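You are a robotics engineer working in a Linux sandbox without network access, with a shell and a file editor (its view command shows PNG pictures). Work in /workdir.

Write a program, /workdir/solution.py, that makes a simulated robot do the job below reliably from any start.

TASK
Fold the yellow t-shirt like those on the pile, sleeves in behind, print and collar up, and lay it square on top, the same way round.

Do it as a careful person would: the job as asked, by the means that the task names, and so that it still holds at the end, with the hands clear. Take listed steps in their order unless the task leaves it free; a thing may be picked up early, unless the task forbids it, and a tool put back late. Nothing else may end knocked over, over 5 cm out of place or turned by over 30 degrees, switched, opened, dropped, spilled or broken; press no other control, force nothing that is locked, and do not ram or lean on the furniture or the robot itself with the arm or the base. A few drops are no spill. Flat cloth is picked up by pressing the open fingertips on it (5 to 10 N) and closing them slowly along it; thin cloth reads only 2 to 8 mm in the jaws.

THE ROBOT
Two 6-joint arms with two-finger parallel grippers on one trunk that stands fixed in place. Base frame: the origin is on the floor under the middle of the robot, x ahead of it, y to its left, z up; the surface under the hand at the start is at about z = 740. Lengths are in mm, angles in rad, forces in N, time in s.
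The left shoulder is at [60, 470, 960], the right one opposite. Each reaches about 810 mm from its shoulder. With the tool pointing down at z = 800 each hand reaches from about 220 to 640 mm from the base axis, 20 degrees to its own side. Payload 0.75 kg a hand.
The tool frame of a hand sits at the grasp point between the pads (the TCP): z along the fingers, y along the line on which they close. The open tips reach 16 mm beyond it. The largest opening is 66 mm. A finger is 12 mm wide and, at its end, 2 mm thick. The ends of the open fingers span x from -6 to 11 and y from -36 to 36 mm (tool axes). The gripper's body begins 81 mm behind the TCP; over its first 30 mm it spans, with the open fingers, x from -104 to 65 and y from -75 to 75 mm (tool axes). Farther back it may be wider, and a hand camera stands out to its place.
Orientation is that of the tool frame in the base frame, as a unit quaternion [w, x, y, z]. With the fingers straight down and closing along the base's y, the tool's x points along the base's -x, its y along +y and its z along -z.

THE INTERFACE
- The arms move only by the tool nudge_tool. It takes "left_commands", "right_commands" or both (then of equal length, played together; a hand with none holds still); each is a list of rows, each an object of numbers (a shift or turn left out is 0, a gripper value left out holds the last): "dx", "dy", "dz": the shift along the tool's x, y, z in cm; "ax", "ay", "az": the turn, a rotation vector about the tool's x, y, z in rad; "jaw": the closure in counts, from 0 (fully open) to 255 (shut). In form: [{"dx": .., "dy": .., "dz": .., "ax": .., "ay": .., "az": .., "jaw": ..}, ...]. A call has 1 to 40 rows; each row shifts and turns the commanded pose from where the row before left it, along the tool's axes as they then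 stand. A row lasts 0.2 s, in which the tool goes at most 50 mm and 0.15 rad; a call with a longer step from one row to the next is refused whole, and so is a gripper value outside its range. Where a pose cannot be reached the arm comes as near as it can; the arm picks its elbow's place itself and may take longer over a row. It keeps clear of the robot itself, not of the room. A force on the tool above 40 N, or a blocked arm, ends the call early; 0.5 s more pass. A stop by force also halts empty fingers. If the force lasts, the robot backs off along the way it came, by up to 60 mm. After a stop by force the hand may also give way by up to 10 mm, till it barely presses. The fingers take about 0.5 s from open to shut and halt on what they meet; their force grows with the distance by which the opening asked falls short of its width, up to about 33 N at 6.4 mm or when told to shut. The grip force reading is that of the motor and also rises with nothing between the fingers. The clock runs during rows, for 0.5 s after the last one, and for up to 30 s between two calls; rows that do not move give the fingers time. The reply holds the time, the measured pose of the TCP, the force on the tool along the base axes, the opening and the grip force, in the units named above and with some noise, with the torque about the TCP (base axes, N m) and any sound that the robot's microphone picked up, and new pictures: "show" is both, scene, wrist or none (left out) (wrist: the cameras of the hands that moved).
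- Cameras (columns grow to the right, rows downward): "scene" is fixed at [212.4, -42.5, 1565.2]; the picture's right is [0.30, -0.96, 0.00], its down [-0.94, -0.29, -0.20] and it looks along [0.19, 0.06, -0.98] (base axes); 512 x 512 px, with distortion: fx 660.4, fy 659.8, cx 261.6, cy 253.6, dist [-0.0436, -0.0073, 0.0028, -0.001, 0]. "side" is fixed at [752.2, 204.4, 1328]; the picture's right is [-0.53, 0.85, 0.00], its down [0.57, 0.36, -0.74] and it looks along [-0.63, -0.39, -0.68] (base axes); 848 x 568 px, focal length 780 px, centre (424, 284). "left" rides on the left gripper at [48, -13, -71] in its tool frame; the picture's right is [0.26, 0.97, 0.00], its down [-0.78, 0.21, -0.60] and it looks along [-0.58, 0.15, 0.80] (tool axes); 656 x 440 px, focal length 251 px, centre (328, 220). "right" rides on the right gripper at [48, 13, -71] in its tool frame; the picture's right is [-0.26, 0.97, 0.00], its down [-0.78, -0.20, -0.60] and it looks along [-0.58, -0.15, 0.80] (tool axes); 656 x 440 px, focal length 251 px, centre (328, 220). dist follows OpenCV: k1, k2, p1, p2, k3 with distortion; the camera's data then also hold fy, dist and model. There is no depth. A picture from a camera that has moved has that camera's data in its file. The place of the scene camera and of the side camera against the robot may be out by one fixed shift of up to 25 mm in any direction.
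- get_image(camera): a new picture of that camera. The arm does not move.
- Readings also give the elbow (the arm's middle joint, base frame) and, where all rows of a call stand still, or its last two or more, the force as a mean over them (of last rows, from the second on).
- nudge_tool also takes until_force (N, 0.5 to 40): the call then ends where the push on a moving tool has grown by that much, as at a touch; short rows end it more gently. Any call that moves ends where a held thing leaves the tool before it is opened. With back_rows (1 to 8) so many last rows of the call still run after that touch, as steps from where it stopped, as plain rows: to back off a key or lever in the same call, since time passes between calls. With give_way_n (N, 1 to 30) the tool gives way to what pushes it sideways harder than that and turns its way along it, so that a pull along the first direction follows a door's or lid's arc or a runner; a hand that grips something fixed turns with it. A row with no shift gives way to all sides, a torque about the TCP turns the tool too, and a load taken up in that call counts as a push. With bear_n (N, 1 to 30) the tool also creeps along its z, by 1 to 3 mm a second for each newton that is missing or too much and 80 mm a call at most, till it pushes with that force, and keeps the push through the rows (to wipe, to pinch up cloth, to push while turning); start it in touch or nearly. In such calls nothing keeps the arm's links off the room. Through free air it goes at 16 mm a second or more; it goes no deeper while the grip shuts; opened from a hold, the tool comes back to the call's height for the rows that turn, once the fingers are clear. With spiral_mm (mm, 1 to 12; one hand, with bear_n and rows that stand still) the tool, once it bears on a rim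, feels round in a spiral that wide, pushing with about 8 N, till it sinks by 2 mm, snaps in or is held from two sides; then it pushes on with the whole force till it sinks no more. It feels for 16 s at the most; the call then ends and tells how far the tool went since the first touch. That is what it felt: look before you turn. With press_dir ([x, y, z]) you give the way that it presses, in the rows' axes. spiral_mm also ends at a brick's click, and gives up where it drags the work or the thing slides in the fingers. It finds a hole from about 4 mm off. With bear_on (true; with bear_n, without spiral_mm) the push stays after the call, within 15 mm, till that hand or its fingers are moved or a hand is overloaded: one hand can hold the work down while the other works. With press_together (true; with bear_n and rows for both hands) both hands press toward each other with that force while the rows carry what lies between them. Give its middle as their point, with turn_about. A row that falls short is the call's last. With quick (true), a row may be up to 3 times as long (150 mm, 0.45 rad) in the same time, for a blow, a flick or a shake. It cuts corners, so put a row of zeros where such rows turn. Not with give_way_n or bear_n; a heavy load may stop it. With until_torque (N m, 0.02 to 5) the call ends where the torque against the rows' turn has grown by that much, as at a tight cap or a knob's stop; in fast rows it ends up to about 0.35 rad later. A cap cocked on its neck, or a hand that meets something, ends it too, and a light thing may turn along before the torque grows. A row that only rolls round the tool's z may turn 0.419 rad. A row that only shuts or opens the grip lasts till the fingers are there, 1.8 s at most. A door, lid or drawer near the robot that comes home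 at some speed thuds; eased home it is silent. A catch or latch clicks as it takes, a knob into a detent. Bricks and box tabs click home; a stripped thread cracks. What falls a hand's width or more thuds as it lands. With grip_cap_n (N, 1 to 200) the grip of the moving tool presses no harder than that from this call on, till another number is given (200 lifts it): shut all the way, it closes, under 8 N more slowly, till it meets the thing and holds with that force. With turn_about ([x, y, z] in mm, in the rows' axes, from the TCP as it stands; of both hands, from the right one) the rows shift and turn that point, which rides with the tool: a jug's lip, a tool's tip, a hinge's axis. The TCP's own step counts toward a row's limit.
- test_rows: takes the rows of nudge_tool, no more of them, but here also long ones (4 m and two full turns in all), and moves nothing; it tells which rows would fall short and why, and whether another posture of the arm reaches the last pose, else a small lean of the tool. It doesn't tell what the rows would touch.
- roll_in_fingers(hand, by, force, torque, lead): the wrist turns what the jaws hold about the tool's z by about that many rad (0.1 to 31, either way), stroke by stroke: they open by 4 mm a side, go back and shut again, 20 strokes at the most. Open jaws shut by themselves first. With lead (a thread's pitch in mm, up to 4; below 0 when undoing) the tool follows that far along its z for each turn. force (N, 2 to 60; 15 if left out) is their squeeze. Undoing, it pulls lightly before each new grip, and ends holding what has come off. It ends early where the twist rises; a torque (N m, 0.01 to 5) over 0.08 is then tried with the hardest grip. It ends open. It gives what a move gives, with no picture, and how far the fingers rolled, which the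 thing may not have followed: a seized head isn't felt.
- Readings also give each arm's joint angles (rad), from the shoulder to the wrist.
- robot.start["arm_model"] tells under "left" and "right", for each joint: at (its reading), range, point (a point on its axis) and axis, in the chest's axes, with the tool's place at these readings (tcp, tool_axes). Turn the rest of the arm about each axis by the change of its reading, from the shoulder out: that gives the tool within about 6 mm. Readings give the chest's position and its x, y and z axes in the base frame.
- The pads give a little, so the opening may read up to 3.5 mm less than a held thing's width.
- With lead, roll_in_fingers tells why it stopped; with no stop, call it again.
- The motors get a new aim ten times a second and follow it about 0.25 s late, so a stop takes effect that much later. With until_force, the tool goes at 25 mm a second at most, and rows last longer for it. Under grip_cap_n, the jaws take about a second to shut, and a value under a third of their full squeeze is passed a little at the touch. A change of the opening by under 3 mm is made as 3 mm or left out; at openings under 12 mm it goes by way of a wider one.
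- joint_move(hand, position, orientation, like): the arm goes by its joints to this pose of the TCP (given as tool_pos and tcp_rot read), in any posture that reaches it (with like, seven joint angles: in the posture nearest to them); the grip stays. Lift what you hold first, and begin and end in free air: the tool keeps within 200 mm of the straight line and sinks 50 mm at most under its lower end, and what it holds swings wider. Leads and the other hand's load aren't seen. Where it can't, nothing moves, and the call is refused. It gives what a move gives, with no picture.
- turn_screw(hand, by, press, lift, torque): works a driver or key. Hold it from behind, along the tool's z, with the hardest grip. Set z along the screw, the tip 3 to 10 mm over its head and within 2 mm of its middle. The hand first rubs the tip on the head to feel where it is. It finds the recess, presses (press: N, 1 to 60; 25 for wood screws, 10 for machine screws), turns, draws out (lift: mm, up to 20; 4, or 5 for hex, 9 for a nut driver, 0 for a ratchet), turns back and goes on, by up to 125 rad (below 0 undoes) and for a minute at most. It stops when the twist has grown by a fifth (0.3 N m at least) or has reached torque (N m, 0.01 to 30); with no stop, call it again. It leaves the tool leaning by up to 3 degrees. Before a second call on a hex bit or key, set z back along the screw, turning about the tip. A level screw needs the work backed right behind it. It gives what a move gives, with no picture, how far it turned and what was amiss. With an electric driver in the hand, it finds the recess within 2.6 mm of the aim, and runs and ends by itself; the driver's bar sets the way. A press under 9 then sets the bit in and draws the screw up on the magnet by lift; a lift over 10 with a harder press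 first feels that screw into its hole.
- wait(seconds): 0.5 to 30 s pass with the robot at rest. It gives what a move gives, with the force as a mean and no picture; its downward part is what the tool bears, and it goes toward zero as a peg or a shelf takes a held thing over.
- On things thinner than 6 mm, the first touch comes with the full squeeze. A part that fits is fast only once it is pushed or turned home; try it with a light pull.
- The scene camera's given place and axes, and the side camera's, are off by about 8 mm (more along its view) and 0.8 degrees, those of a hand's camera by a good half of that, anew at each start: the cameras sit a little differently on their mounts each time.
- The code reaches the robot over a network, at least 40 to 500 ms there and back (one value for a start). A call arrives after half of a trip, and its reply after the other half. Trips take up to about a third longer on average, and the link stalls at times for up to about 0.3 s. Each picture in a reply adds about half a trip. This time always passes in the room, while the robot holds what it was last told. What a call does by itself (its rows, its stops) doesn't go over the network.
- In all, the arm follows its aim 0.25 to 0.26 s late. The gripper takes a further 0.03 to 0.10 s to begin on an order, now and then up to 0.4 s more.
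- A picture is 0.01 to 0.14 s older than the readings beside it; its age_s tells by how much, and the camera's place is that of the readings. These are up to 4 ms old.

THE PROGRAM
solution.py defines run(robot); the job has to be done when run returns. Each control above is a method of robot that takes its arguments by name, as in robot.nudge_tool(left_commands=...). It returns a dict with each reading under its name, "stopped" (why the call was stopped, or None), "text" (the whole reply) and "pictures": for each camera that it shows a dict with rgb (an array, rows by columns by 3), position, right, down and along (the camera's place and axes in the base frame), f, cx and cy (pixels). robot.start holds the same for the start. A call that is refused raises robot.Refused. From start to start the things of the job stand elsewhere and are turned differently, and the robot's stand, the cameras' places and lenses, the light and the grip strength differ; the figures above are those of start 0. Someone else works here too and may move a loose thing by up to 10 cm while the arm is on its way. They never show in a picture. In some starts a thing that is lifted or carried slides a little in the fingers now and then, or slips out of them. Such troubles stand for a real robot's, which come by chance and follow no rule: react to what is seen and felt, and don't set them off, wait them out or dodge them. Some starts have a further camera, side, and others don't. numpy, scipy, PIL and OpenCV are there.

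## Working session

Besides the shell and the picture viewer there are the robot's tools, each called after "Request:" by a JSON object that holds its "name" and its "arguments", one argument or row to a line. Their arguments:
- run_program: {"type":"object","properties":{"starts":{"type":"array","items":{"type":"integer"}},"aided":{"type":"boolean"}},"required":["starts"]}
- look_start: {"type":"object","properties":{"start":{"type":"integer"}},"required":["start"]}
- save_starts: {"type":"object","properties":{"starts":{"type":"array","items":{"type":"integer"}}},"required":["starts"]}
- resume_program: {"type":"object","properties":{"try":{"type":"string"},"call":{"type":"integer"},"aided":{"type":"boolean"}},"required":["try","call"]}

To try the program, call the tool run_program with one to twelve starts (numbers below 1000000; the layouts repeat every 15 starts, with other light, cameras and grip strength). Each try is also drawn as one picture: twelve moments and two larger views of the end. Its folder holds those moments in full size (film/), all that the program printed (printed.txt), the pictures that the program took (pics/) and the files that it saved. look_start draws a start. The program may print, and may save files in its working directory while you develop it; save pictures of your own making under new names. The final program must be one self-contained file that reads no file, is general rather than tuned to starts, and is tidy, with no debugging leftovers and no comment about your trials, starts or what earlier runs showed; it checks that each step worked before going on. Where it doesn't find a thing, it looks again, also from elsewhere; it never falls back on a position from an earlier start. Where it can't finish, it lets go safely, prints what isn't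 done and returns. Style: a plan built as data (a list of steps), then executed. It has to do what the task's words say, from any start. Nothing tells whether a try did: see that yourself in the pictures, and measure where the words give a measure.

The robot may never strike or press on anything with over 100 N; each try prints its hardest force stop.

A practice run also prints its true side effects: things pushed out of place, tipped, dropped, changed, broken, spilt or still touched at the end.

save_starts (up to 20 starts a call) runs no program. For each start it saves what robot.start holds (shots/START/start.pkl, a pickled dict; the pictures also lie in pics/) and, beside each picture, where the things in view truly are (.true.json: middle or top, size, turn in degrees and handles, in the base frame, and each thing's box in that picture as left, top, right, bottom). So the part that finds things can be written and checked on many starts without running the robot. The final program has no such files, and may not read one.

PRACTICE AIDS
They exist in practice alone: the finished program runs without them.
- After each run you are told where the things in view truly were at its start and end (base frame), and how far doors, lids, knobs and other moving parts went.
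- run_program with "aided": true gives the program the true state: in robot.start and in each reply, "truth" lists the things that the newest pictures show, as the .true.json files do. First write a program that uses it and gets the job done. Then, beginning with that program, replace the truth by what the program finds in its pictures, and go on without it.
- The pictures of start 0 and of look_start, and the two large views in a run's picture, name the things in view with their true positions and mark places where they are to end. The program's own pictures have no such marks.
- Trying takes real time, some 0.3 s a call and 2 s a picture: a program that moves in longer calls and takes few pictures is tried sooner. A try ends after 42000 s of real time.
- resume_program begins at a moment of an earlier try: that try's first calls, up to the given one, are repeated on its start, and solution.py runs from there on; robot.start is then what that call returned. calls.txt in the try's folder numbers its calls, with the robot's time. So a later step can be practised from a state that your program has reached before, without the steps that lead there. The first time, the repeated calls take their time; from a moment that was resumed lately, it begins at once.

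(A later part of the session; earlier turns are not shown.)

View /workdir/tmp/m.png

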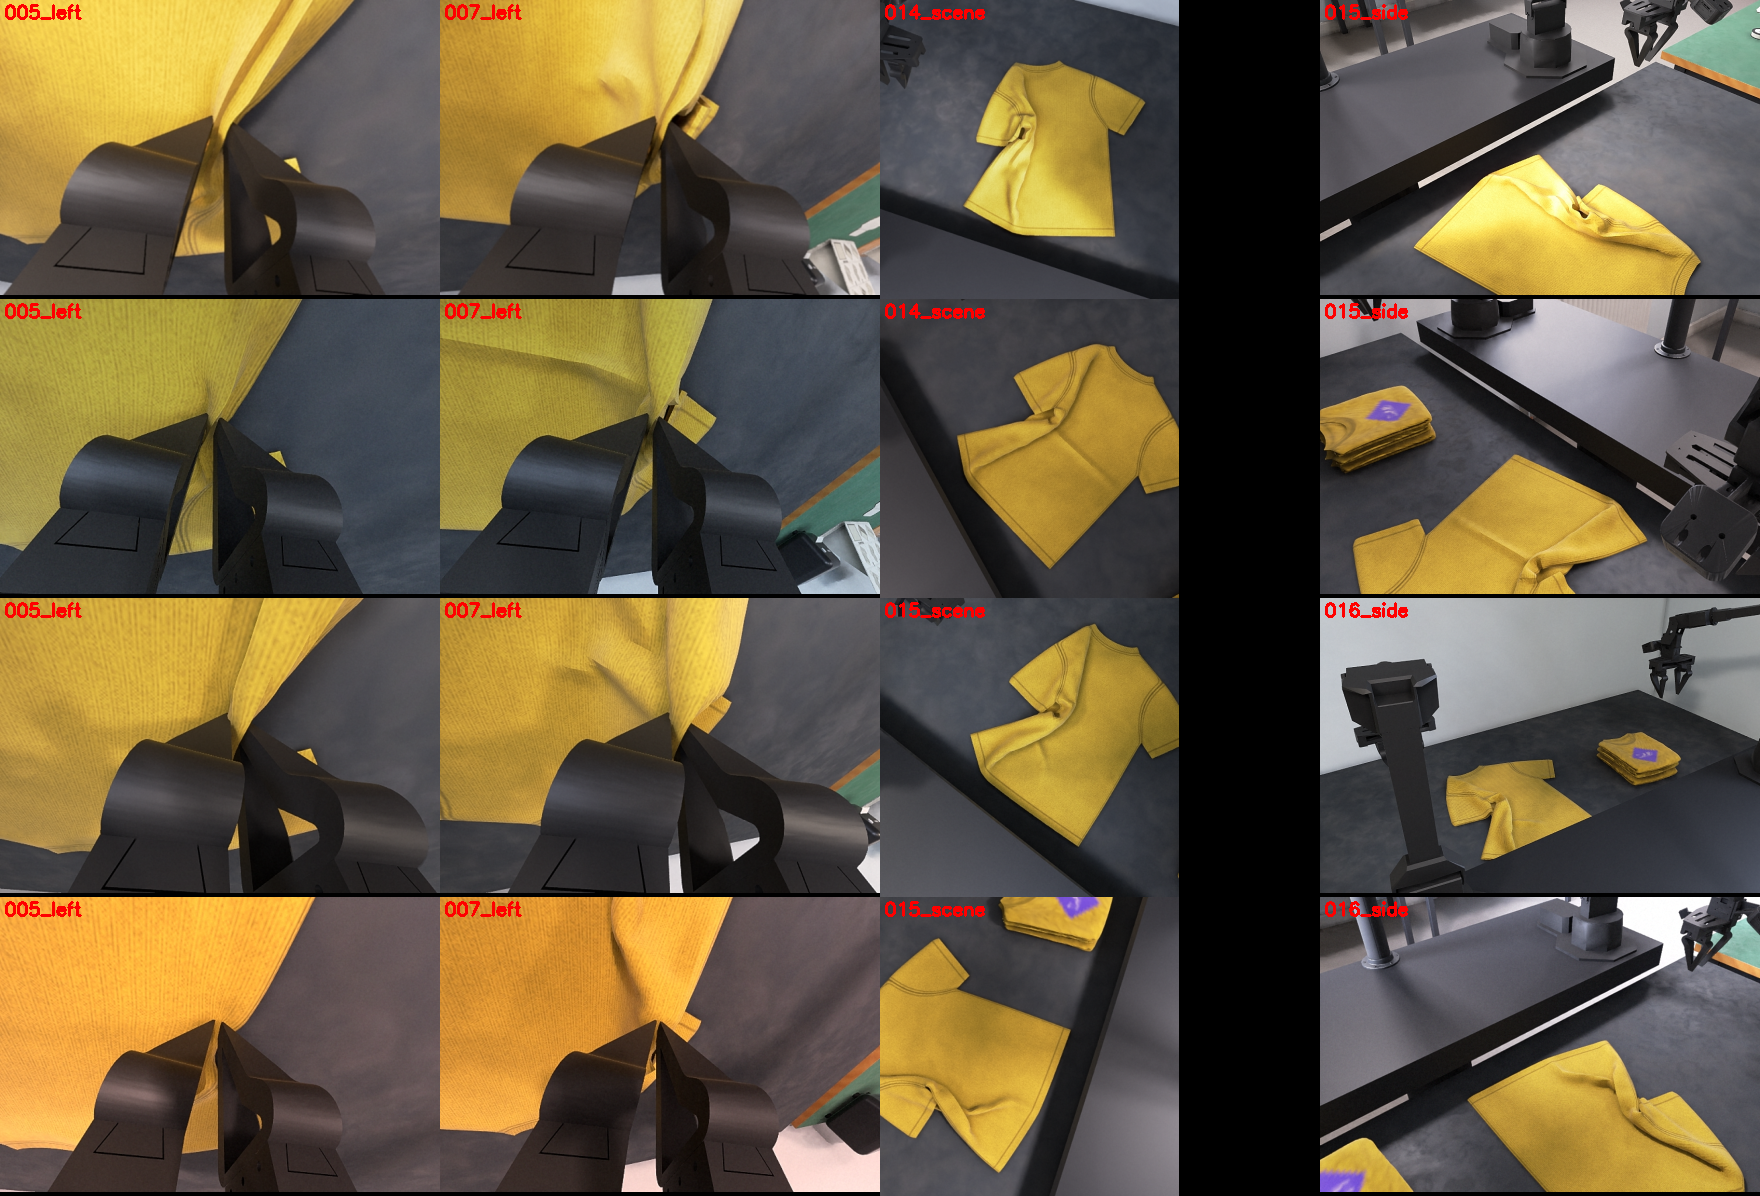

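```bash
cd /workdir; cat > dev/lib1.py <<'EOF'
import numpy as np, cv2, time, pickle
from scipy.spatial.transform import Rotation as Rot
HANDS=('left','right')
SH={'left':np.array([60,470,960.]),'right':np.array([60,-470,960.])}
np.set_printoptions(precision=1,suppress=True,linewidth=200)
LOG=open('log.txt','w')
def log(*a): print(*a,file=LOG,flush=True)
def qmat(q): return Rot.from_quat([q[1],q[2],q[3],q[0]]).as_matrix()
def unit(deg): return np.array([np.cos(np.radians(deg)),np.sin(np.radians(deg)),0.])
def ang(v): return np.degrees(np.arctan2(v[1],v[0]))
def wrap(a,p=360): return (a+p/2)%p-p/2
DOWN=np.diag([-1.,1,-1]); UP=np.array([0,0,1.])
def down(yaw=0,tilt=0,toward=None):
    R=Rot.from_euler('z',yaw,degrees=True).as_matrix()@DOWN
    return Rot.from_rotvec(np.radians(tilt)*unit((yaw if toward is None else toward)-90)).as_matrix()@R
def reach(h,P,R): return np.linalg.norm(P-200*R[:,2]-SH[h])
def J(w): return 255*(1-w/66)
def lean(h,P,R,lim=580):
    head=ang(P-SH[h])
    for t in range(0,61):
        Q=Rot.from_rotvec(np.radians(t)*unit(head-90)).as_matrix()@R
        if reach(h,P,Q)<=lim: break
    return np.array(P,float),Q
class Bot:
    def __init__(s,robot):
        s.r=robot; s.last=robot.start; s.truth=robot.start.get('truth'); s.moved=HANDS; s.n=0
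        s.cmd={h:s.meas(h) for h in HANDS}
        for h in HANDS:
            if np.linalg.norm(Rot.from_matrix(s.cmd[h][1].T@DOWN).as_rotvec())<0.05: s.cmd[h]=(s.cmd[h][0],DOWN.copy())
    def meas(s,h): return np.array(s.last[h+'_tool_pos'],float),qmat(s.last[h+'_tcp_rot'])
    def sync(s,h): s.cmd[h]=s.meas(h)
    def rep(s,tag=''):
        l=s.last
        log(f"[{tag}] t={l['time_s']:.1f} wall={time.time()%10000:.0f}",l['stopped'] or '')
        for h in s.moved:
            p,R=s.meas(h); c,C=s.cmd[h]
            log('   ',h,p,'err',p-c,'rot',np.degrees(Rot.from_matrix(R@C.T).as_rotvec()),'F',l[h+'_wrist_force'],'open',l[h+'_opening'],l[h+'_grip_force'],'r%.0f'%reach(h,c,C))
    def rows(s,h,poses):
        p,R=s.cmd[h]; out=[]
        for P,Q,j in poses:
            d=R.T@(P-p)/10; a=Rot.from_matrix(R.T@Q).as_rotvec()
            row=dict(dx=d[0],dy=d[1],dz=d[2],ax=a[0],ay=a[1],az=a[2]); row={k:float(v) for k,v in row.items()}
            if j is not None: row['jaw']=int(round(j))
            out.append(row); p,R=P,Q
        return out
    def play(s,paths,tag='',**kw):
        n=len(next(iter(paths.values()))); s.moved=list(paths)
        for k in range(0,n,40):
            args={h+'_commands':s.rows(h,paths[h][k:k+40]) for h in paths}
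            s.last=s.r.nudge_tool(**args,**kw)
            for h in paths: s.cmd[h]=tuple(paths[h][k:k+40][-1][:2])
            if s.last['stopped']: break
        s.rep(tag)
        extra=[l for l in s.last['text'].split('\n') if not l.startswith(('left','right','chest','time_s','stopped'))]
        if extra: log('    text:',extra)
        if s.last['stopped']:
            print('STOP',tag,s.last['stopped'][:70])
            for h in paths: s.sync(h)
        return s.last
    def line(s,start,goal,n,j=None):
        (p,R),(P,Q)=start,goal; P=np.array(P,float); rv=Rot.from_matrix(Q@R.T).as_rotvec()
        return [(p+(P-p)*t,Rot.from_rotvec(rv*t).as_matrix()@R,j) for t in np.arange(1,n+1)/n]
    def path(s,ways,step=40,jaw=None):
        """ways: {hand:[(P,R),...]} equal counts"""
        cur={h:s.cmd[h] for h in ways}; out={h:[] for h in ways}
        for k in range(len(next(iter(ways.values())))):
            G={h:(np.array(w[k][0],float),cur[h][1] if w[k][1] is None else w[k][1]) for h,w in ways.items()}
            st=step[k] if isinstance(step,(list,tuple)) else step
            n=max([1]+[int(np.ceil(max(np.linalg.norm(G[h][0]-cur[h][0])/st,np.linalg.norm(Rot.from_matrix(G[h][1]@cur[h][1].T).as_rotvec())/0.14))) for h in G])
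            for h in G: out[h]+=s.line(cur[h],G[h],n,jaw); cur[h]=G[h]
        return out
    def via(s,ways,step=40,jaw=None,tag='',**kw): return s.play(s.path(ways,step,jaw),tag,**kw)
    def go(s,goals,step=40,jaw=None,tag='',**kw): return s.via({h:[g] for h,g in goals.items()},step,jaw,tag,**kw)
    def jaws(s,hands,vals,tag='',**kw):
        return s.play({h:[(*s.cmd[h],j) for j in vals] for h in hands},tag,**kw)
    def snap(s,tag,*cams):
        out={}
        for c in cams:
            r=s.r.get_image(camera=c); out[c]=r['pictures'][c]; s.n+=1
            cv2.imwrite(f's{s.n:02d}_{tag}_{c}.png',out[c]['rgb'][:,:,::-1])
            if r.get('truth'): s.truth=r['truth']
        return out
class Frame:
    def __init__(s,o,yaw): s.o=np.array([o[0],o[1],0.]); s.yaw=yaw
    def __call__(s,u,v,z=0): return s.o+u*unit(s.yaw)+v*unit(s.yaw+90)+z*UP
    @staticmethod
    def at(uv,xy,yaw): return Frame(np.array([*xy,0.])-uv[0]*unit(yaw)-uv[1]*unit(yaw+90),yaw)
MODEL={'hemR':(3,-166.5),'hemL':(3,166.5),'tipL':(349.5,252.5),'tipR':(349.5,-252.5),'neck':(437.5,0)}
def tshirt(b): return [t for t in b.truth if t['name']=='yellow t-shirt'][0]
def tpoints(b):
    t=tshirt(b); return dict(zip(('hemR','hemL','tipL','tipR','neck'),np.array(t['own_corners']+[t['neck']])))
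def tframe(b,names=MODEL):
    T=tpoints(b); A=np.array([MODEL[n] for n in names]); B=np.array([T[n][:2] for n in names])
    a=(A-A.mean(0))@[1,1j]; c=(B-B.mean(0))@[1,1j]
    return Frame.at(A.mean(0),B.mean(0),np.degrees(np.angle((c*a.conj()).sum())))
LAYOUT={(450,47):0,(427,-38):1,(441,-34):2,(462,154):3,(470,106):4,(414,-38):5,(427,-68):6,(436,70):7,(439,106):8,(429,23):9,(447,139):10,(459,93):11,(437,91):12,(431,71):13,(462,153):14}
def layout(robot):
    c=np.array(robot.start['truth'][0]['centre'][:2]); return LAYOUT[min(LAYOUT,key=lambda k:np.linalg.norm(c-k))]
def tipz(R): return 742-16*R[2,2]+8*abs(R[2,0])
def atz(P,z): return np.array([P[0],P[1],z],float)
def park(b,hands=HANDS):
    b.via({h:[(atz(b.cmd[h][0],max(860,b.cmd[h][0][2])),None),([330,430 if h=='left' else -340,950],down(-30 if h=='left' else 30))] for h in hands},step=45,tag='park')
def state(b,tag,*more):
    b.snap(tag,*more,'side','scene'); t=tshirt(b); log(tag,{k:t[k] for k in ('centre','own_corners','neck','top_z','lies_open','corners')})
def slide(b,F,G,pts,pivot=(232,0),z=0,w=50):
    turn=G.yaw-F.yaw; a,c=F(*pivot),G(*pivot)
    n=int(np.ceil(max(abs(turn)/5,np.linalg.norm(c-a)/16,1)))
    def at(h,t,dz):
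        H=Frame.at(pivot,(a+(c-a)*t)[:2],F.yaw+turn*t); P=H(*pts[h],758+z)
        P,R=lean(h,P,down(ang(Frame.at(pivot,((a+c)/2)[:2],F.yaw+turn/2)(*pts[h])-SH[h])+turn*(t-.5)),585)
        return P+UP*dz,R
    b.via({h:[at(h,0,70),at(h,0,-3)] for h in pts},step=[45,20],jaw=J(w),tag='on')
    b.play({h:[(*at(h,0,-3),None)]*2+[(*at(h,k/n,-3),None) for k in range(1,n+1)]+[(*at(h,1,-3),None)] for h in pts},'slide',bear_n=5)
def pinch(b,goals,w,z=0,look=None):
    b.via({h:[(atz(P,tipz(R)+z+70),R),(atz(P,tipz(R)+z+14),R)] for h,(P,R) in goals.items()},step=[45,20],jaw=J(w),tag='above')
    fix={h:(P-b.meas(h)[0])*[.6,.6,0] for h,(P,R) in goals.items()}
    b.go({h:(atz(P,tipz(R)+z-6)+fix[h],R) for h,(P,R) in goals.items()},step=10,tag='on')
    if look: b.snap(look+'0',*goals)
    ws=[x for x in np.arange(w-7,8,-7)]+[0,0]
    b.jaws(list(goals),[J(x) for x in ws],'close',bear_n=7)
    if look: b.snap(look+'1',*goals)
EOF
cat > dev/e4.py <<'EOF'
# hem closing angle from v (deg, toward the corner), sleeve grip, opening, end tilt
V={0:(0,'mid',28,0),7:(0,'mid',28,25),9:(45,'mid',28,0),11:(90,'mid',28,0),13:(0,'tip',28,0),12:(0,'tip',28,25),8:(0,'mid',40,15),4:(45,'tip',22,15)}
def side_fold(b,F,sg,v,tag):
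    ha,kind,w,tilt=v
    out=lambda d:F.yaw+sg*d      # direction at d deg from u toward the outer side
    m=7+w/2
    hem={0:(13,169-m),45:(0.707*(m+8),169-0.707*(m+8)),90:(m,169-12)}[ha]; hdir=out(90+ha)
    cn=np.array([-.443,.896])
    if kind=='mid': sl=np.array([303,233])-m*cn; sdir=out(116)
    else: sl=np.array([350,256])-m*cn-18*np.array([.896,.443]); sdir=out(116)
    grips={'right':(hem,hdir),'left':(sl,sdir)}
    yaw={h:ang(F(g[0],sg*g[1])-SH[h]) for h,(g,d) in grips.items()}
    yaw={h:(60 if h=='right' else -60)+wrap(grips[h][1]+90-(60 if h=='right' else -60),180) for h in grips}
    pinch(b,{h:(F(g[0],sg*g[1]),down(yaw[h])) for h,(g,d) in grips.items()},w,look=tag)
    n=20; paths={}
    for h,(g,d) in grips.items():
        D=g[1]-90; pts=[]
        for t in np.arange(1,n+1)/n:
            s=np.cos(np.pi*t); vv=90+D*s+(-3+6*t); hh=(D*0.85-w/2+8)*(np.sin(np.pi*t)*.6+.4*(1-abs(s)))
            P=F(g[0],sg*vv,760+hh+12*t)
            pts.append((*lean(h,P,down(yaw[h],tilt*t,out(90)),595),None))
        paths[h]=pts
    b.play({h:p[:10] for h,p in paths.items()},'half'); b.snap(tag+'half','side')
    b.play({h:p[10:] for h,p in paths.items()},'fold'); b.snap(tag+'end','left','right')
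    b.jaws(HANDS,[J(22)],'open')
    b.go({h:(b.cmd[h][0]+[0,0,30]-12*unit(out(90)),None) for h in HANDS},step=12,tag='out')
    park(b); state(b,tag)
def run(robot):
    b=Bot(robot); v=V[layout(robot)]; log(v)
    slide(b,tframe(b),Frame.at((232,0),(495,85),90),{'right':(110,-50),'left':(350,50)})
    park(b); state(b,'turned')
    side_fold(b,tframe(b),1,v,'A')
    slide(b,tframe(b,('hemR','tipR','neck')),Frame.at((232,0),(315,85),90),{'right':(90,-20),'left':(400,-70)})
    park(b); state(b,'slid')
    side_fold(b,tframe(b,('hemR','tipR','neck')),-1,v,'B')
EOF
cat dev/lib1.py dev/e4.py > solution.py
```

```text
(no output)
```

Request:
{"name": "run_program", "arguments": {
  "starts": [0,7,9,11,13,12,8,4],
  "aided": true
}}

```text
start 0: the program ran to its end; ended at 69 s after 44 calls; force stops 0; side effects: none; picture: runs/005_start0/film.png
truly, at the start (base frame, mm): yellow t-shirt middle [450.0, 47.0, 742.0], its own corners (two of the hem, then the upper outer ends) [[217.0, -118.0, 742.0], [220.0, 215.0, 742.0], [567.0, 298.0, 743.0], [563.0, -207.0, 743.0]], the middle of its top edge [653.0, 45.0, 742.0], 100% lying open; folded yellow t-shirt middle [393.0, -441.0, 792.0], turned -79.0 degrees; folded yellow t-shirt middle [405.0, -435.0, 771.0], turned -78.0 degrees; folded yellow t-shirt middle [398.0, -431.0, 750.0], turned -81.0 degrees
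truly, at the end (base frame, mm): yellow t-shirt middle [349.0, 104.0, 751.0], its own corners (two of the hem, then the upper outer ends) [[467.0, -122.0, 762.0], [264.0, -107.0, 747.0], [393.0, 225.0, 760.0], [324.0, 158.0, 771.0]], the middle of its top edge [337.0, 289.0, 742.0], 49% lying open; folded yellow t-shirt middle [393.0, -441.0, 792.0], turned -79.0 degrees; folded yellow t-shirt middle [405.0, -435.0, 771.0], turned -78.0 degrees; folded yellow t-shirt middle [398.0, -431.0, 750.0], turned -81.0 degrees

start 7: the program crashed; ended at 52 s after 35 calls; force stops 0; side effects: none; picture: runs/005_start7/film.png
truly, at the start (base frame, mm): yellow t-shirt middle [436.0, 70.0, 742.0], its own corners (two of the hem, then the upper outer ends) [[205.0, -97.0, 742.0], [204.0, 236.0, 742.0], [550.0, 323.0, 743.0], [552.0, -182.0, 743.0]], the middle of its top edge [639.0, 70.0, 742.0], 100% lying open; folded yellow t-shirt middle [334.0, -373.0, 792.0], turned -111.0 degrees; folded yellow t-shirt middle [342.0, -379.0, 771.0], turned -110.0 degrees; folded yellow t-shirt middle [337.0, -370.0, 750.0], turned -113.0 degrees
truly, at the end (base frame, mm): yellow t-shirt middle [522.0, 75.0, 746.0], its own corners (two of the hem, then the upper outer ends) [[645.0, -133.0, 742.0], [382.0, -119.0, 747.0], [599.0, 173.0, 753.0], [728.0, 93.0, 742.0]], the middle of its top edge [525.0, 265.0, 742.0], 67% lying open; folded yellow t-shirt middle [334.0, -373.0, 792.0], turned -111.0 degrees; folded yellow t-shirt middle [342.0, -379.0, 771.0], turned -110.0 degrees; folded yellow t-shirt middle [337.0, -370.0, 750.0], turned -113.0 degrees
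Traceback (most recent call last):
  File "solution.py", line 156, in run
    side_fold(b,tframe(b,('hemR','tipR','neck')),-1,v,'B')
    ~~~~~~~~~^^^^^^^^^^^^^^^^^^^^^^^^^^^^^^^^^^^^^^^^^^^^^
  File "solution.py", line 144, in side_fold
    b.play({h:p[:10] for h,p in paths.items()},'half'); b.snap(tag+'half','side')
    ~~~~~~^^^^^^^^^^^^^^^^^^^^^^^^^^^^^^^^^^^^^^^^^^^^
  File "solution.py", line 50, in play
    s.last=s.r.nudge_tool(**args,**kw)
           ~~~~~~~~~~~~~~^^^^^^^^^^^^^
Refused: row 1 steps farther than a row can; nothing moved

start 9: the program ran to its end; ended at 64 s after 44 calls; force stops 0; side effects: none; picture: runs/005_start9/film.png
truly, at the start (base frame, mm): yellow t-shirt middle [429.0, 23.0, 742.0], its own corners (two of the hem, then the upper outer ends) [[181.0, -117.0, 742.0], [217.0, 214.0, 742.0], [569.0, 261.0, 742.0], [515.0, -240.0, 743.0]], the middle of its top edge [631.0, 1.0, 742.0], 100% lying open; folded yellow t-shirt middle [339.0, -400.0, 792.0], turned -69.0 degrees; folded yellow t-shirt middle [350.0, -401.0, 771.0], turned -68.0 degrees; folded yellow t-shirt middle [342.0, -396.0, 750.0], turned -70.0 degrees
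truly, at the end (base frame, mm): yellow t-shirt middle [334.0, 101.0, 751.0], its own corners (two of the hem, then the upper outer ends) [[368.0, -130.0, 754.0], [260.0, -109.0, 753.0], [338.0, 221.0, 752.0], [329.0, 200.0, 775.0]], the middle of its top edge [332.0, 283.0, 742.0], 41% lying open; folded yellow t-shirt middle [339.0, -400.0, 792.0], turned -69.0 degrees; folded yellow t-shirt middle [350.0, -401.0, 771.0], turned -68.0 degrees; folded yellow t-shirt middle [342.0, -396.0, 750.0], turned -70.0 degrees

start 11: the program ran to its end; ended at 78 s after 44 calls; force stops 0; side effects: none; picture: runs/005_start11/film.png
truly, at the start (base frame, mm): yellow t-shirt middle [459.0, 93.0, 742.0], its own corners (two of the hem, then the upper outer ends) [[229.0, -75.0, 742.0], [227.0, 258.0, 742.0], [572.0, 346.0, 743.0], [576.0, -159.0, 743.0]], the middle of its top edge [662.0, 94.0, 742.0], 100% lying open; folded yellow t-shirt middle [421.0, -396.0, 792.0], turned -105.0 degrees; folded yellow t-shirt middle [430.0, -405.0, 771.0], turned -103.0 degrees; folded yellow t-shirt middle [425.0, -396.0, 750.0], turned -106.0 degrees
truly, at the end (base frame, mm): yellow t-shirt middle [343.0, 109.0, 749.0], its own corners (two of the hem, then the upper outer ends) [[508.0, -93.0, 742.0], [229.0, -94.0, 753.0], [325.0, 200.0, 756.0], [279.0, 165.0, 771.0]], the middle of its top edge [342.0, 291.0, 742.0], 54% lying open; folded yellow t-shirt middle [421.0, -396.0, 792.0], turned -105.0 degrees; folded yellow t-shirt middle [430.0, -405.0, 771.0], turned -103.0 degrees; folded yellow t-shirt middle [425.0, -396.0, 750.0], turned -106.0 degrees

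start 13: the program ran to its end; ended at 63 s after 44 calls; force stops 0; side effects: none; picture: runs/005_start13/film.png
truly, at the start (base frame, mm): yellow t-shirt middle [431.0, 71.0, 742.0], its own corners (two of the hem, then the upper outer ends) [[184.0, -71.0, 742.0], [217.0, 260.0, 742.0], [571.0, 311.0, 743.0], [520.0, -191.0, 743.0]], the middle of its top edge [633.0, 51.0, 742.0], 100% lying open; folded yellow t-shirt middle [359.0, -326.0, 792.0], turned -75.0 degrees; folded yellow t-shirt middle [371.0, -323.0, 771.0], turned -74.0 degrees; folded yellow t-shirt middle [364.0, -318.0, 750.0], turned -77.0 degrees
truly, at the end (base frame, mm): yellow t-shirt middle [330.0, 97.0, 750.0], its own corners (two of the hem, then the upper outer ends) [[472.0, -79.0, 742.0], [225.0, -97.0, 762.0], [351.0, 204.0, 748.0], [285.0, 214.0, 759.0]], the middle of its top edge [337.0, 290.0, 742.0], 46% lying open; folded yellow t-shirt middle [359.0, -326.0, 792.0], turned -75.0 degrees; folded yellow t-shirt middle [371.0, -323.0, 771.0], turned -74.0 degrees; folded yellow t-shirt middle [364.0, -318.0, 750.0], turned -77.0 degrees

start 12: the program ran to its end; ended at 84 s after 44 calls; force stops 1, the hardest at 40 N; side effects: none; picture: runs/005_start12/film.png
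truly, at the start (base frame, mm): yellow t-shirt middle [437.0, 91.0, 742.0], its own corners (two of the hem, then the upper outer ends) [[192.0, -55.0, 742.0], [222.0, 277.0, 742.0], [574.0, 331.0, 743.0], [525.0, -169.0, 742.0]], the middle of its top edge [639.0, 72.0, 742.0], 100% lying open; folded yellow t-shirt middle [352.0, -350.0, 792.0], turned -84.0 degrees; folded yellow t-shirt middle [365.0, -345.0, 771.0], turned -83.0 degrees; folded yellow t-shirt middle [358.0, -342.0, 750.0], turned -86.0 degrees
truly, at the end (base frame, mm): yellow t-shirt middle [358.0, 105.0, 751.0], its own corners (two of the hem, then the upper outer ends) [[368.0, -126.0, 750.0], [263.0, -97.0, 756.0], [389.0, 173.0, 764.0], [312.0, 212.0, 776.0]], the middle of its top edge [369.0, 279.0, 742.0], 43% lying open; folded yellow t-shirt middle [352.0, -350.0, 792.0], turned -84.0 degrees; folded yellow t-shirt middle [365.0, -345.0, 771.0], turned -83.0 degrees; folded yellow t-shirt middle [358.0, -342.0, 750.0], turned -86.0 degrees
STOP out stopped in row 3 (left hand): the force on the tool passed its limit a

start 8: the program ran to its end; ended at 77 s after 44 calls; force stops 1, the hardest at 40 N; side effects: none; picture: runs/005_start8/film.png
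truly, at the start (base frame, mm): yellow t-shirt middle [439.0, 106.0, 742.0], its own corners (two of the hem, then the upper outer ends) [[205.0, -57.0, 742.0], [211.0, 276.0, 742.0], [559.0, 356.0, 743.0], [549.0, -149.0, 743.0]], the middle of its top edge [642.0, 102.0, 742.0], 100% lying open; folded yellow t-shirt middle [465.0, -332.0, 792.0], turned -69.0 degrees; folded yellow t-shirt middle [476.0, -333.0, 771.0], turned -68.0 degrees; folded yellow t-shirt middle [469.0, -328.0, 750.0], turned -70.0 degrees
truly, at the end (base frame, mm): yellow t-shirt middle [357.0, 114.0, 751.0], its own corners (two of the hem, then the upper outer ends) [[516.0, -87.0, 742.0], [273.0, -85.0, 746.0], [340.0, 232.0, 754.0], [322.0, 166.0, 773.0]], the middle of its top edge [347.0, 290.0, 742.0], 46% lying open; folded yellow t-shirt middle [465.0, -332.0, 792.0], turned -69.0 degrees; folded yellow t-shirt middle [476.0, -333.0, 771.0], turned -68.0 degrees; folded yellow t-shirt middle [469.0, -328.0, 750.0], turned -70.0 degrees
STOP out stopped in row 3 (left hand): the force on the tool passed its limit a

start 4: the program crashed; ended at 56 s after 35 calls; force stops 0; side effects: none; picture: runs/005_start4/film.png
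truly, at the start (base frame, mm): yellow t-shirt middle [470.0, 106.0, 742.0], its own corners (two of the hem, then the upper outer ends) [[233.0, -53.0, 742.0], [244.0, 280.0, 742.0], [593.0, 354.0, 743.0], [576.0, -150.0, 743.0]], the middle of its top edge [673.0, 99.0, 742.0], 100% lying open; folded yellow t-shirt middle [351.0, -304.0, 792.0], turned -88.0 degrees; folded yellow t-shirt middle [364.0, -303.0, 771.0], turned -87.0 degrees; folded yellow t-shirt middle [357.0, -300.0, 750.0], turned -89.0 degrees
truly, at the end (base frame, mm): yellow t-shirt middle [484.0, 87.0, 743.0], its own corners (two of the hem, then the upper outer ends) [[636.0, -138.0, 742.0], [307.0, -109.0, 744.0], [260.0, 245.0, 742.0], [731.0, 117.0, 742.0]], the middle of its top edge [518.0, 278.0, 742.0], 94% lying open; folded yellow t-shirt middle [363.0, -304.0, 771.0], turned -87.0 degrees; folded yellow t-shirt middle [356.0, -301.0, 750.0], turned -89.0 degrees; folded yellow t-shirt middle [344.0, -329.0, 792.0], turned -90.0 degrees
Traceback (most recent call last):
  File "solution.py", line 156, in run
    side_fold(b,tframe(b,('hemR','tipR','neck')),-1,v,'B')
    ~~~~~~~~~^^^^^^^^^^^^^^^^^^^^^^^^^^^^^^^^^^^^^^^^^^^^^
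  File "solution.py", line 144, in side_fold
    b.play({h:p[:10] for h,p in paths.items()},'half'); b.snap(tag+'half','side')
    ~~~~~~^^^^^^^^^^^^^^^^^^^^^^^^^^^^^^^^^^^^^^^^^^^^
  File "solution.py", line 50, in play
    s.last=s.r.nudge_tool(**args,**kw)
           ~~~~~~~~~~~~~~^^^^^^^^^^^^^
Refused: row 1 steps farther than a row can; nothing moved
```

```bash
cd /workdir; ls runs/005_start0 | tr '\n' ' '; F=""; for s in 0 7 9 11 13 12 8 4; do F="$F $(ls runs/005_start$s/s*_A_scene.png) $(ls runs/005_start$s/s*_B_scene.png 2>/dev/null || ls runs/005_start$s/s*slid_scene.png)"; done; cat > dev/mont.py <<'EOF'
import sys, cv2, numpy as np, glob, os
def mont(files,out,n=3,w=640,asp=None):
    ims=[]; src=[cv2.imread(f) for f in files]
    h=int(w*(asp or np.median([i.shape[0]/i.shape[1] for i in src])))
    for f,im in zip(files,src):
        s=min(w/im.shape[1],h/im.shape[0])
        im=cv2.resize(im,None,fx=s,fy=s,interpolation=cv2.INTER_AREA); c=np.zeros((h,w,3),np.uint8); c[:im.shape[0],:im.shape[1]]=im[:h,:w]
        st=[p for p in f.split('/') if 'start' in p]
        cv2.putText(c,(st[0].split('start')[-1]+':' if st else '')+os.path.basename(f)[:-4],(4,16),0,0.5,(255,255,255),1); ims.append(c)
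    while len(ims)%n: ims.append(ims[0]*0)
    cv2.imwrite(out,np.vstack([np.hstack(ims[k:k+n]) for k in range(0,len(ims),n)]))
if __name__=='__main__':
    n=int(sys.argv[1]); w=int(sys.argv[2]); mont(sys.argv[3:],'/workdir/tmp/m.png',n,w)
EOF
python3 dev/mont.py 4 380 $F; cut -c1-170 runs/005_start0/log.txt | sed -n 1,50p
```

```text
calls.txt film film.png log.txt pics printed.txt s01_turned_side.png s02_turned_scene.png s03_A0_right.png s04_A0_left.png s05_A1_right.png s06_A1_left.png s07_Ahalf_side.png s08_Aend_left.png s09_Aend_right.png s10_A_side.png s11_A_scene.png s12_slid_side.png s13_slid_scene.png s14_B0_right.png s15_B0_left.png s16_B1_right.png s17_B1_left.png s18_Bhalf_side.png s19_Bend_left.png s20_Bend_right.png s21_B_side.png s22_B_scene.png solution.py (0, 'mid', 28, 0)
[on] t=3.5 wall=2883 
    right [326.4  -4.2 760.9] err [ 1.3 -1.8  5.9] rot [-0.5  0.3  0.3] F [-0.2, 0.1, 4.1] open 50.0 0.0 r538
    left [565.   92.9 765.7] err [-0.9 -2.7 10.7] rot [0.1 0.3 0.1] F [1.5, -2.9, 8.7] open 50.0 0.1 r584
[slide] t=8.6 wall=2987 
    right [537.6 -28.1 768.8] err [-7.4  8.9 13.8] rot [0.5 0.4 0.7] F [-0.5, 2.4, 8.0] open 50.0 0.2 r582
    left [454.9 207.9 761.1] err [9.9 4.9 6.1] rot [-0.2 -0.5  0.6] F [8.0, -2.1, 6.2] open 50.0 0.0 r469
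[park] t=11.7 wall=3018 
    left [332.8 427.3 950.9] err [ 2.8 -2.7  0.9] rot [-0.   0.7  0.1] F [5.5, -1.4, 0.2] open 50.0 0.0 r333
    right [ 331.6 -338.9  955.1] err [1.6 1.1 5.1] rot [-0.3  0.7  0.7] F [4.6, 3.1, 0.9] open 50.0 0.1 r355
turned {'centre': [488.0, 80.0, 745.0], 'own_corners': [[619.0, -157.0, 750.0], [301.0, -92.0, 742.0], [295.0, 263.0, 742.0], [712.0, 71.0, 742.0]], 'neck': [523.0, 259.0
[above] t=15.1 wall=3023 
    right [ 290.9 -102.4  783. ] err [-0.3 -1.5 11. ] rot [-0.3  0.2  0.1] F [0.5, 1.6, 2.1] open 27.9 0.0 r436
    left [306.9 207.4 776. ] err [2.  2.1 4. ] rot [0.3 0.4 0.2] F [0.2, -0.9, 1.8] open 27.9 0.0 r361
[on] t=16.4 wall=3034 
    right [ 290.6 -102.6  762.9] err [-0.7 -2.6 10.9] rot [-0.4  0.3  0.1] F [1.3, 1.9, 2.5] open 27.9 0.0 r436
    left [307.2 206.7 758.9] err [3.5 2.7 6.9] rot [0.2 0.3 0.2] F [-0.3, 2.1, 9.6] open 27.9 0.1 r361
[close] t=19.5 wall=3090 
    right [ 290.9 -102.   757.4] err [-0.4 -2.   5.4] rot [-0.1  0.1  0.2] F [-1.2, -0.2, 10.1] open 0.0 25.8 r436
    left [308.7 205.9 759. ] err [5.  1.9 7. ] rot [-0.1 -0.2  0.2] F [1.9, 1.0, 10.0] open 3.1 33.2 r361
[half] t=22.9 wall=3170 
    right [ 340.6 -122.6  800.4] err [-6.6 -6.6 -8.9] rot [-1.6  1.5  0.1] F [-2.1, -1.0, -3.3] open 0.0 26.1 r459
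    left [419.5 175.5 863.3] err [-5.3  2.4 -2.3] rot [ 0.8  0.6 -0.4] F [-6.9, 4.7, -0.2] open 3.1 32.6 r482
[fold] t=25.9 wall=3246 
    right [ 394.2 -132.9  771.9] err [-6.1 -2.7 -0.1] rot [-0.8  1.   0.3] F [-4.8, -4.5, 2.0] open 0.0 26.5 r481
    left [535.1 141.8 768.3] err [-6.8  0.2 -3.7] rot [ 0.9  1.1 -0.4] F [-10.8, 6.0, 2.4] open 3.1 33.2 r583
[open] t=27.7 wall=3280 
    left [536.5 142.8 768. ] err [-5.4  1.2 -4. ] rot [ 0.7  1.4 -0.6] F [-11.6, 6.9, 1.2] open 22.3 0.1 r583
    right [ 396.3 -132.4  771.9] err [-4.  -2.2 -0.1] rot [-0.6  0.6  0.5] F [-2.1, -1.6, 1.8] open 22.1 0.1 r481
[out] t=29.1 wall=3301 
    left [548.3 137.5 796.7] err [-5.1 -1.  -5.3] rot [ 0.8  1.4 -0.4] F [-12.0, 7.6, 1.5] open 22.3 0.1 r596
    right [ 402.8 -139.2  788.2] err [ -9.1  -5.8 -13.8] rot [-1.7  1.7  0.2] F [-0.9, 0.4, -3.4] open 22.1 0.1 r489
[park] t=32.2 wall=3308 
    left [333.1 427.1 953.6] err [ 3.1 -2.9  3.6] rot [ 0.   0.9 -0.7] F [5.1, -0.4, 0.8] open 22.3 0.1 r333
    right [ 332.7 -338.3  949.4] err [ 2.7  1.7 -0.6] rot [-0.4  1.1  1. ] F [5.0, 2.9, 0.3] open 22.1 0.0 r355
A {'centre': [513.0, 71.0, 748.0], 'own_corners': [[619.0, -155.0, 749.0], [362.0, -115.0, 747.0], [585.0, 171.0, 753.0], [712.0, 71.0, 742.0]], 'neck': [524.0, 259.0, 74
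[on] t=36.0 wall=3317 
    right [464.9 -89.  759.3] err [-1.2 -1.7  4.3] rot [-0.3  0.4 -0.4] F [-0.9, 0.1, 7.8] open 50.0 0.0 r558
    left [579.1 207.7 762.5] err [1.4 1.4 7.5] rot [-0.1  0.4 -0.1] F [0.2, 0.7, 7.8] open 50.0 0.1 r581
[slide] t=39.5 wall=3372 
    right [345.4 -61.3 759.9] err [10.4 -4.3  4.9] rot [ 0.1 -0.5 -0.8] F [5.8, 3.8, 8.3] open 49.6 0.0 r496
    left [393.3 254.1 762.3] err [8.3 1.1 7.3] rot [-0.3 -0.5  0.2] F [6.4, -1.6, 7.0] open 50.0 0.3 r391
[park] t=42.5 wall=3398 
    left [330.  427.7 951.2] err [ 0.  -2.3  1.2] rot [ 0.1  0.9 -0.1] F [5.9, -1.7, 0.3] open 50.2 0.0 r333
    right [ 328.4 -339.   948.4] err [-1.6  1.  -1.6] rot [-0.3  1.1  0.3] F [4.5, 2.8, -0.4] open 50.0 0.0 r355
slid {'centre': [372.0, 107.0, 748.0], 'own_corners': [[507.0, -116.0, 742.0], [264.0, -107.0, 747.0], [408.0, 231.0, 749.0], [565.0, 207.0, 742.0]], 'neck': [336.0, 284.
[above] t=46.6 wall=3405 
    right [ 487.2 -128.6  771.3] err [-0.9 -3.8 -0.7] rot [-0.4  0.7 -0.5] F [0.3, -0.3, 2.1] open 27.9 0.1 r550
    left [541.5 178.9 773. ] err [-0.2  1.9  1. ] rot [0.2 0.7 0.5] F [0.7, 0.5, 1.5] open 28.1 0.1 r564
[on] t=47.9 wall=3413 
```

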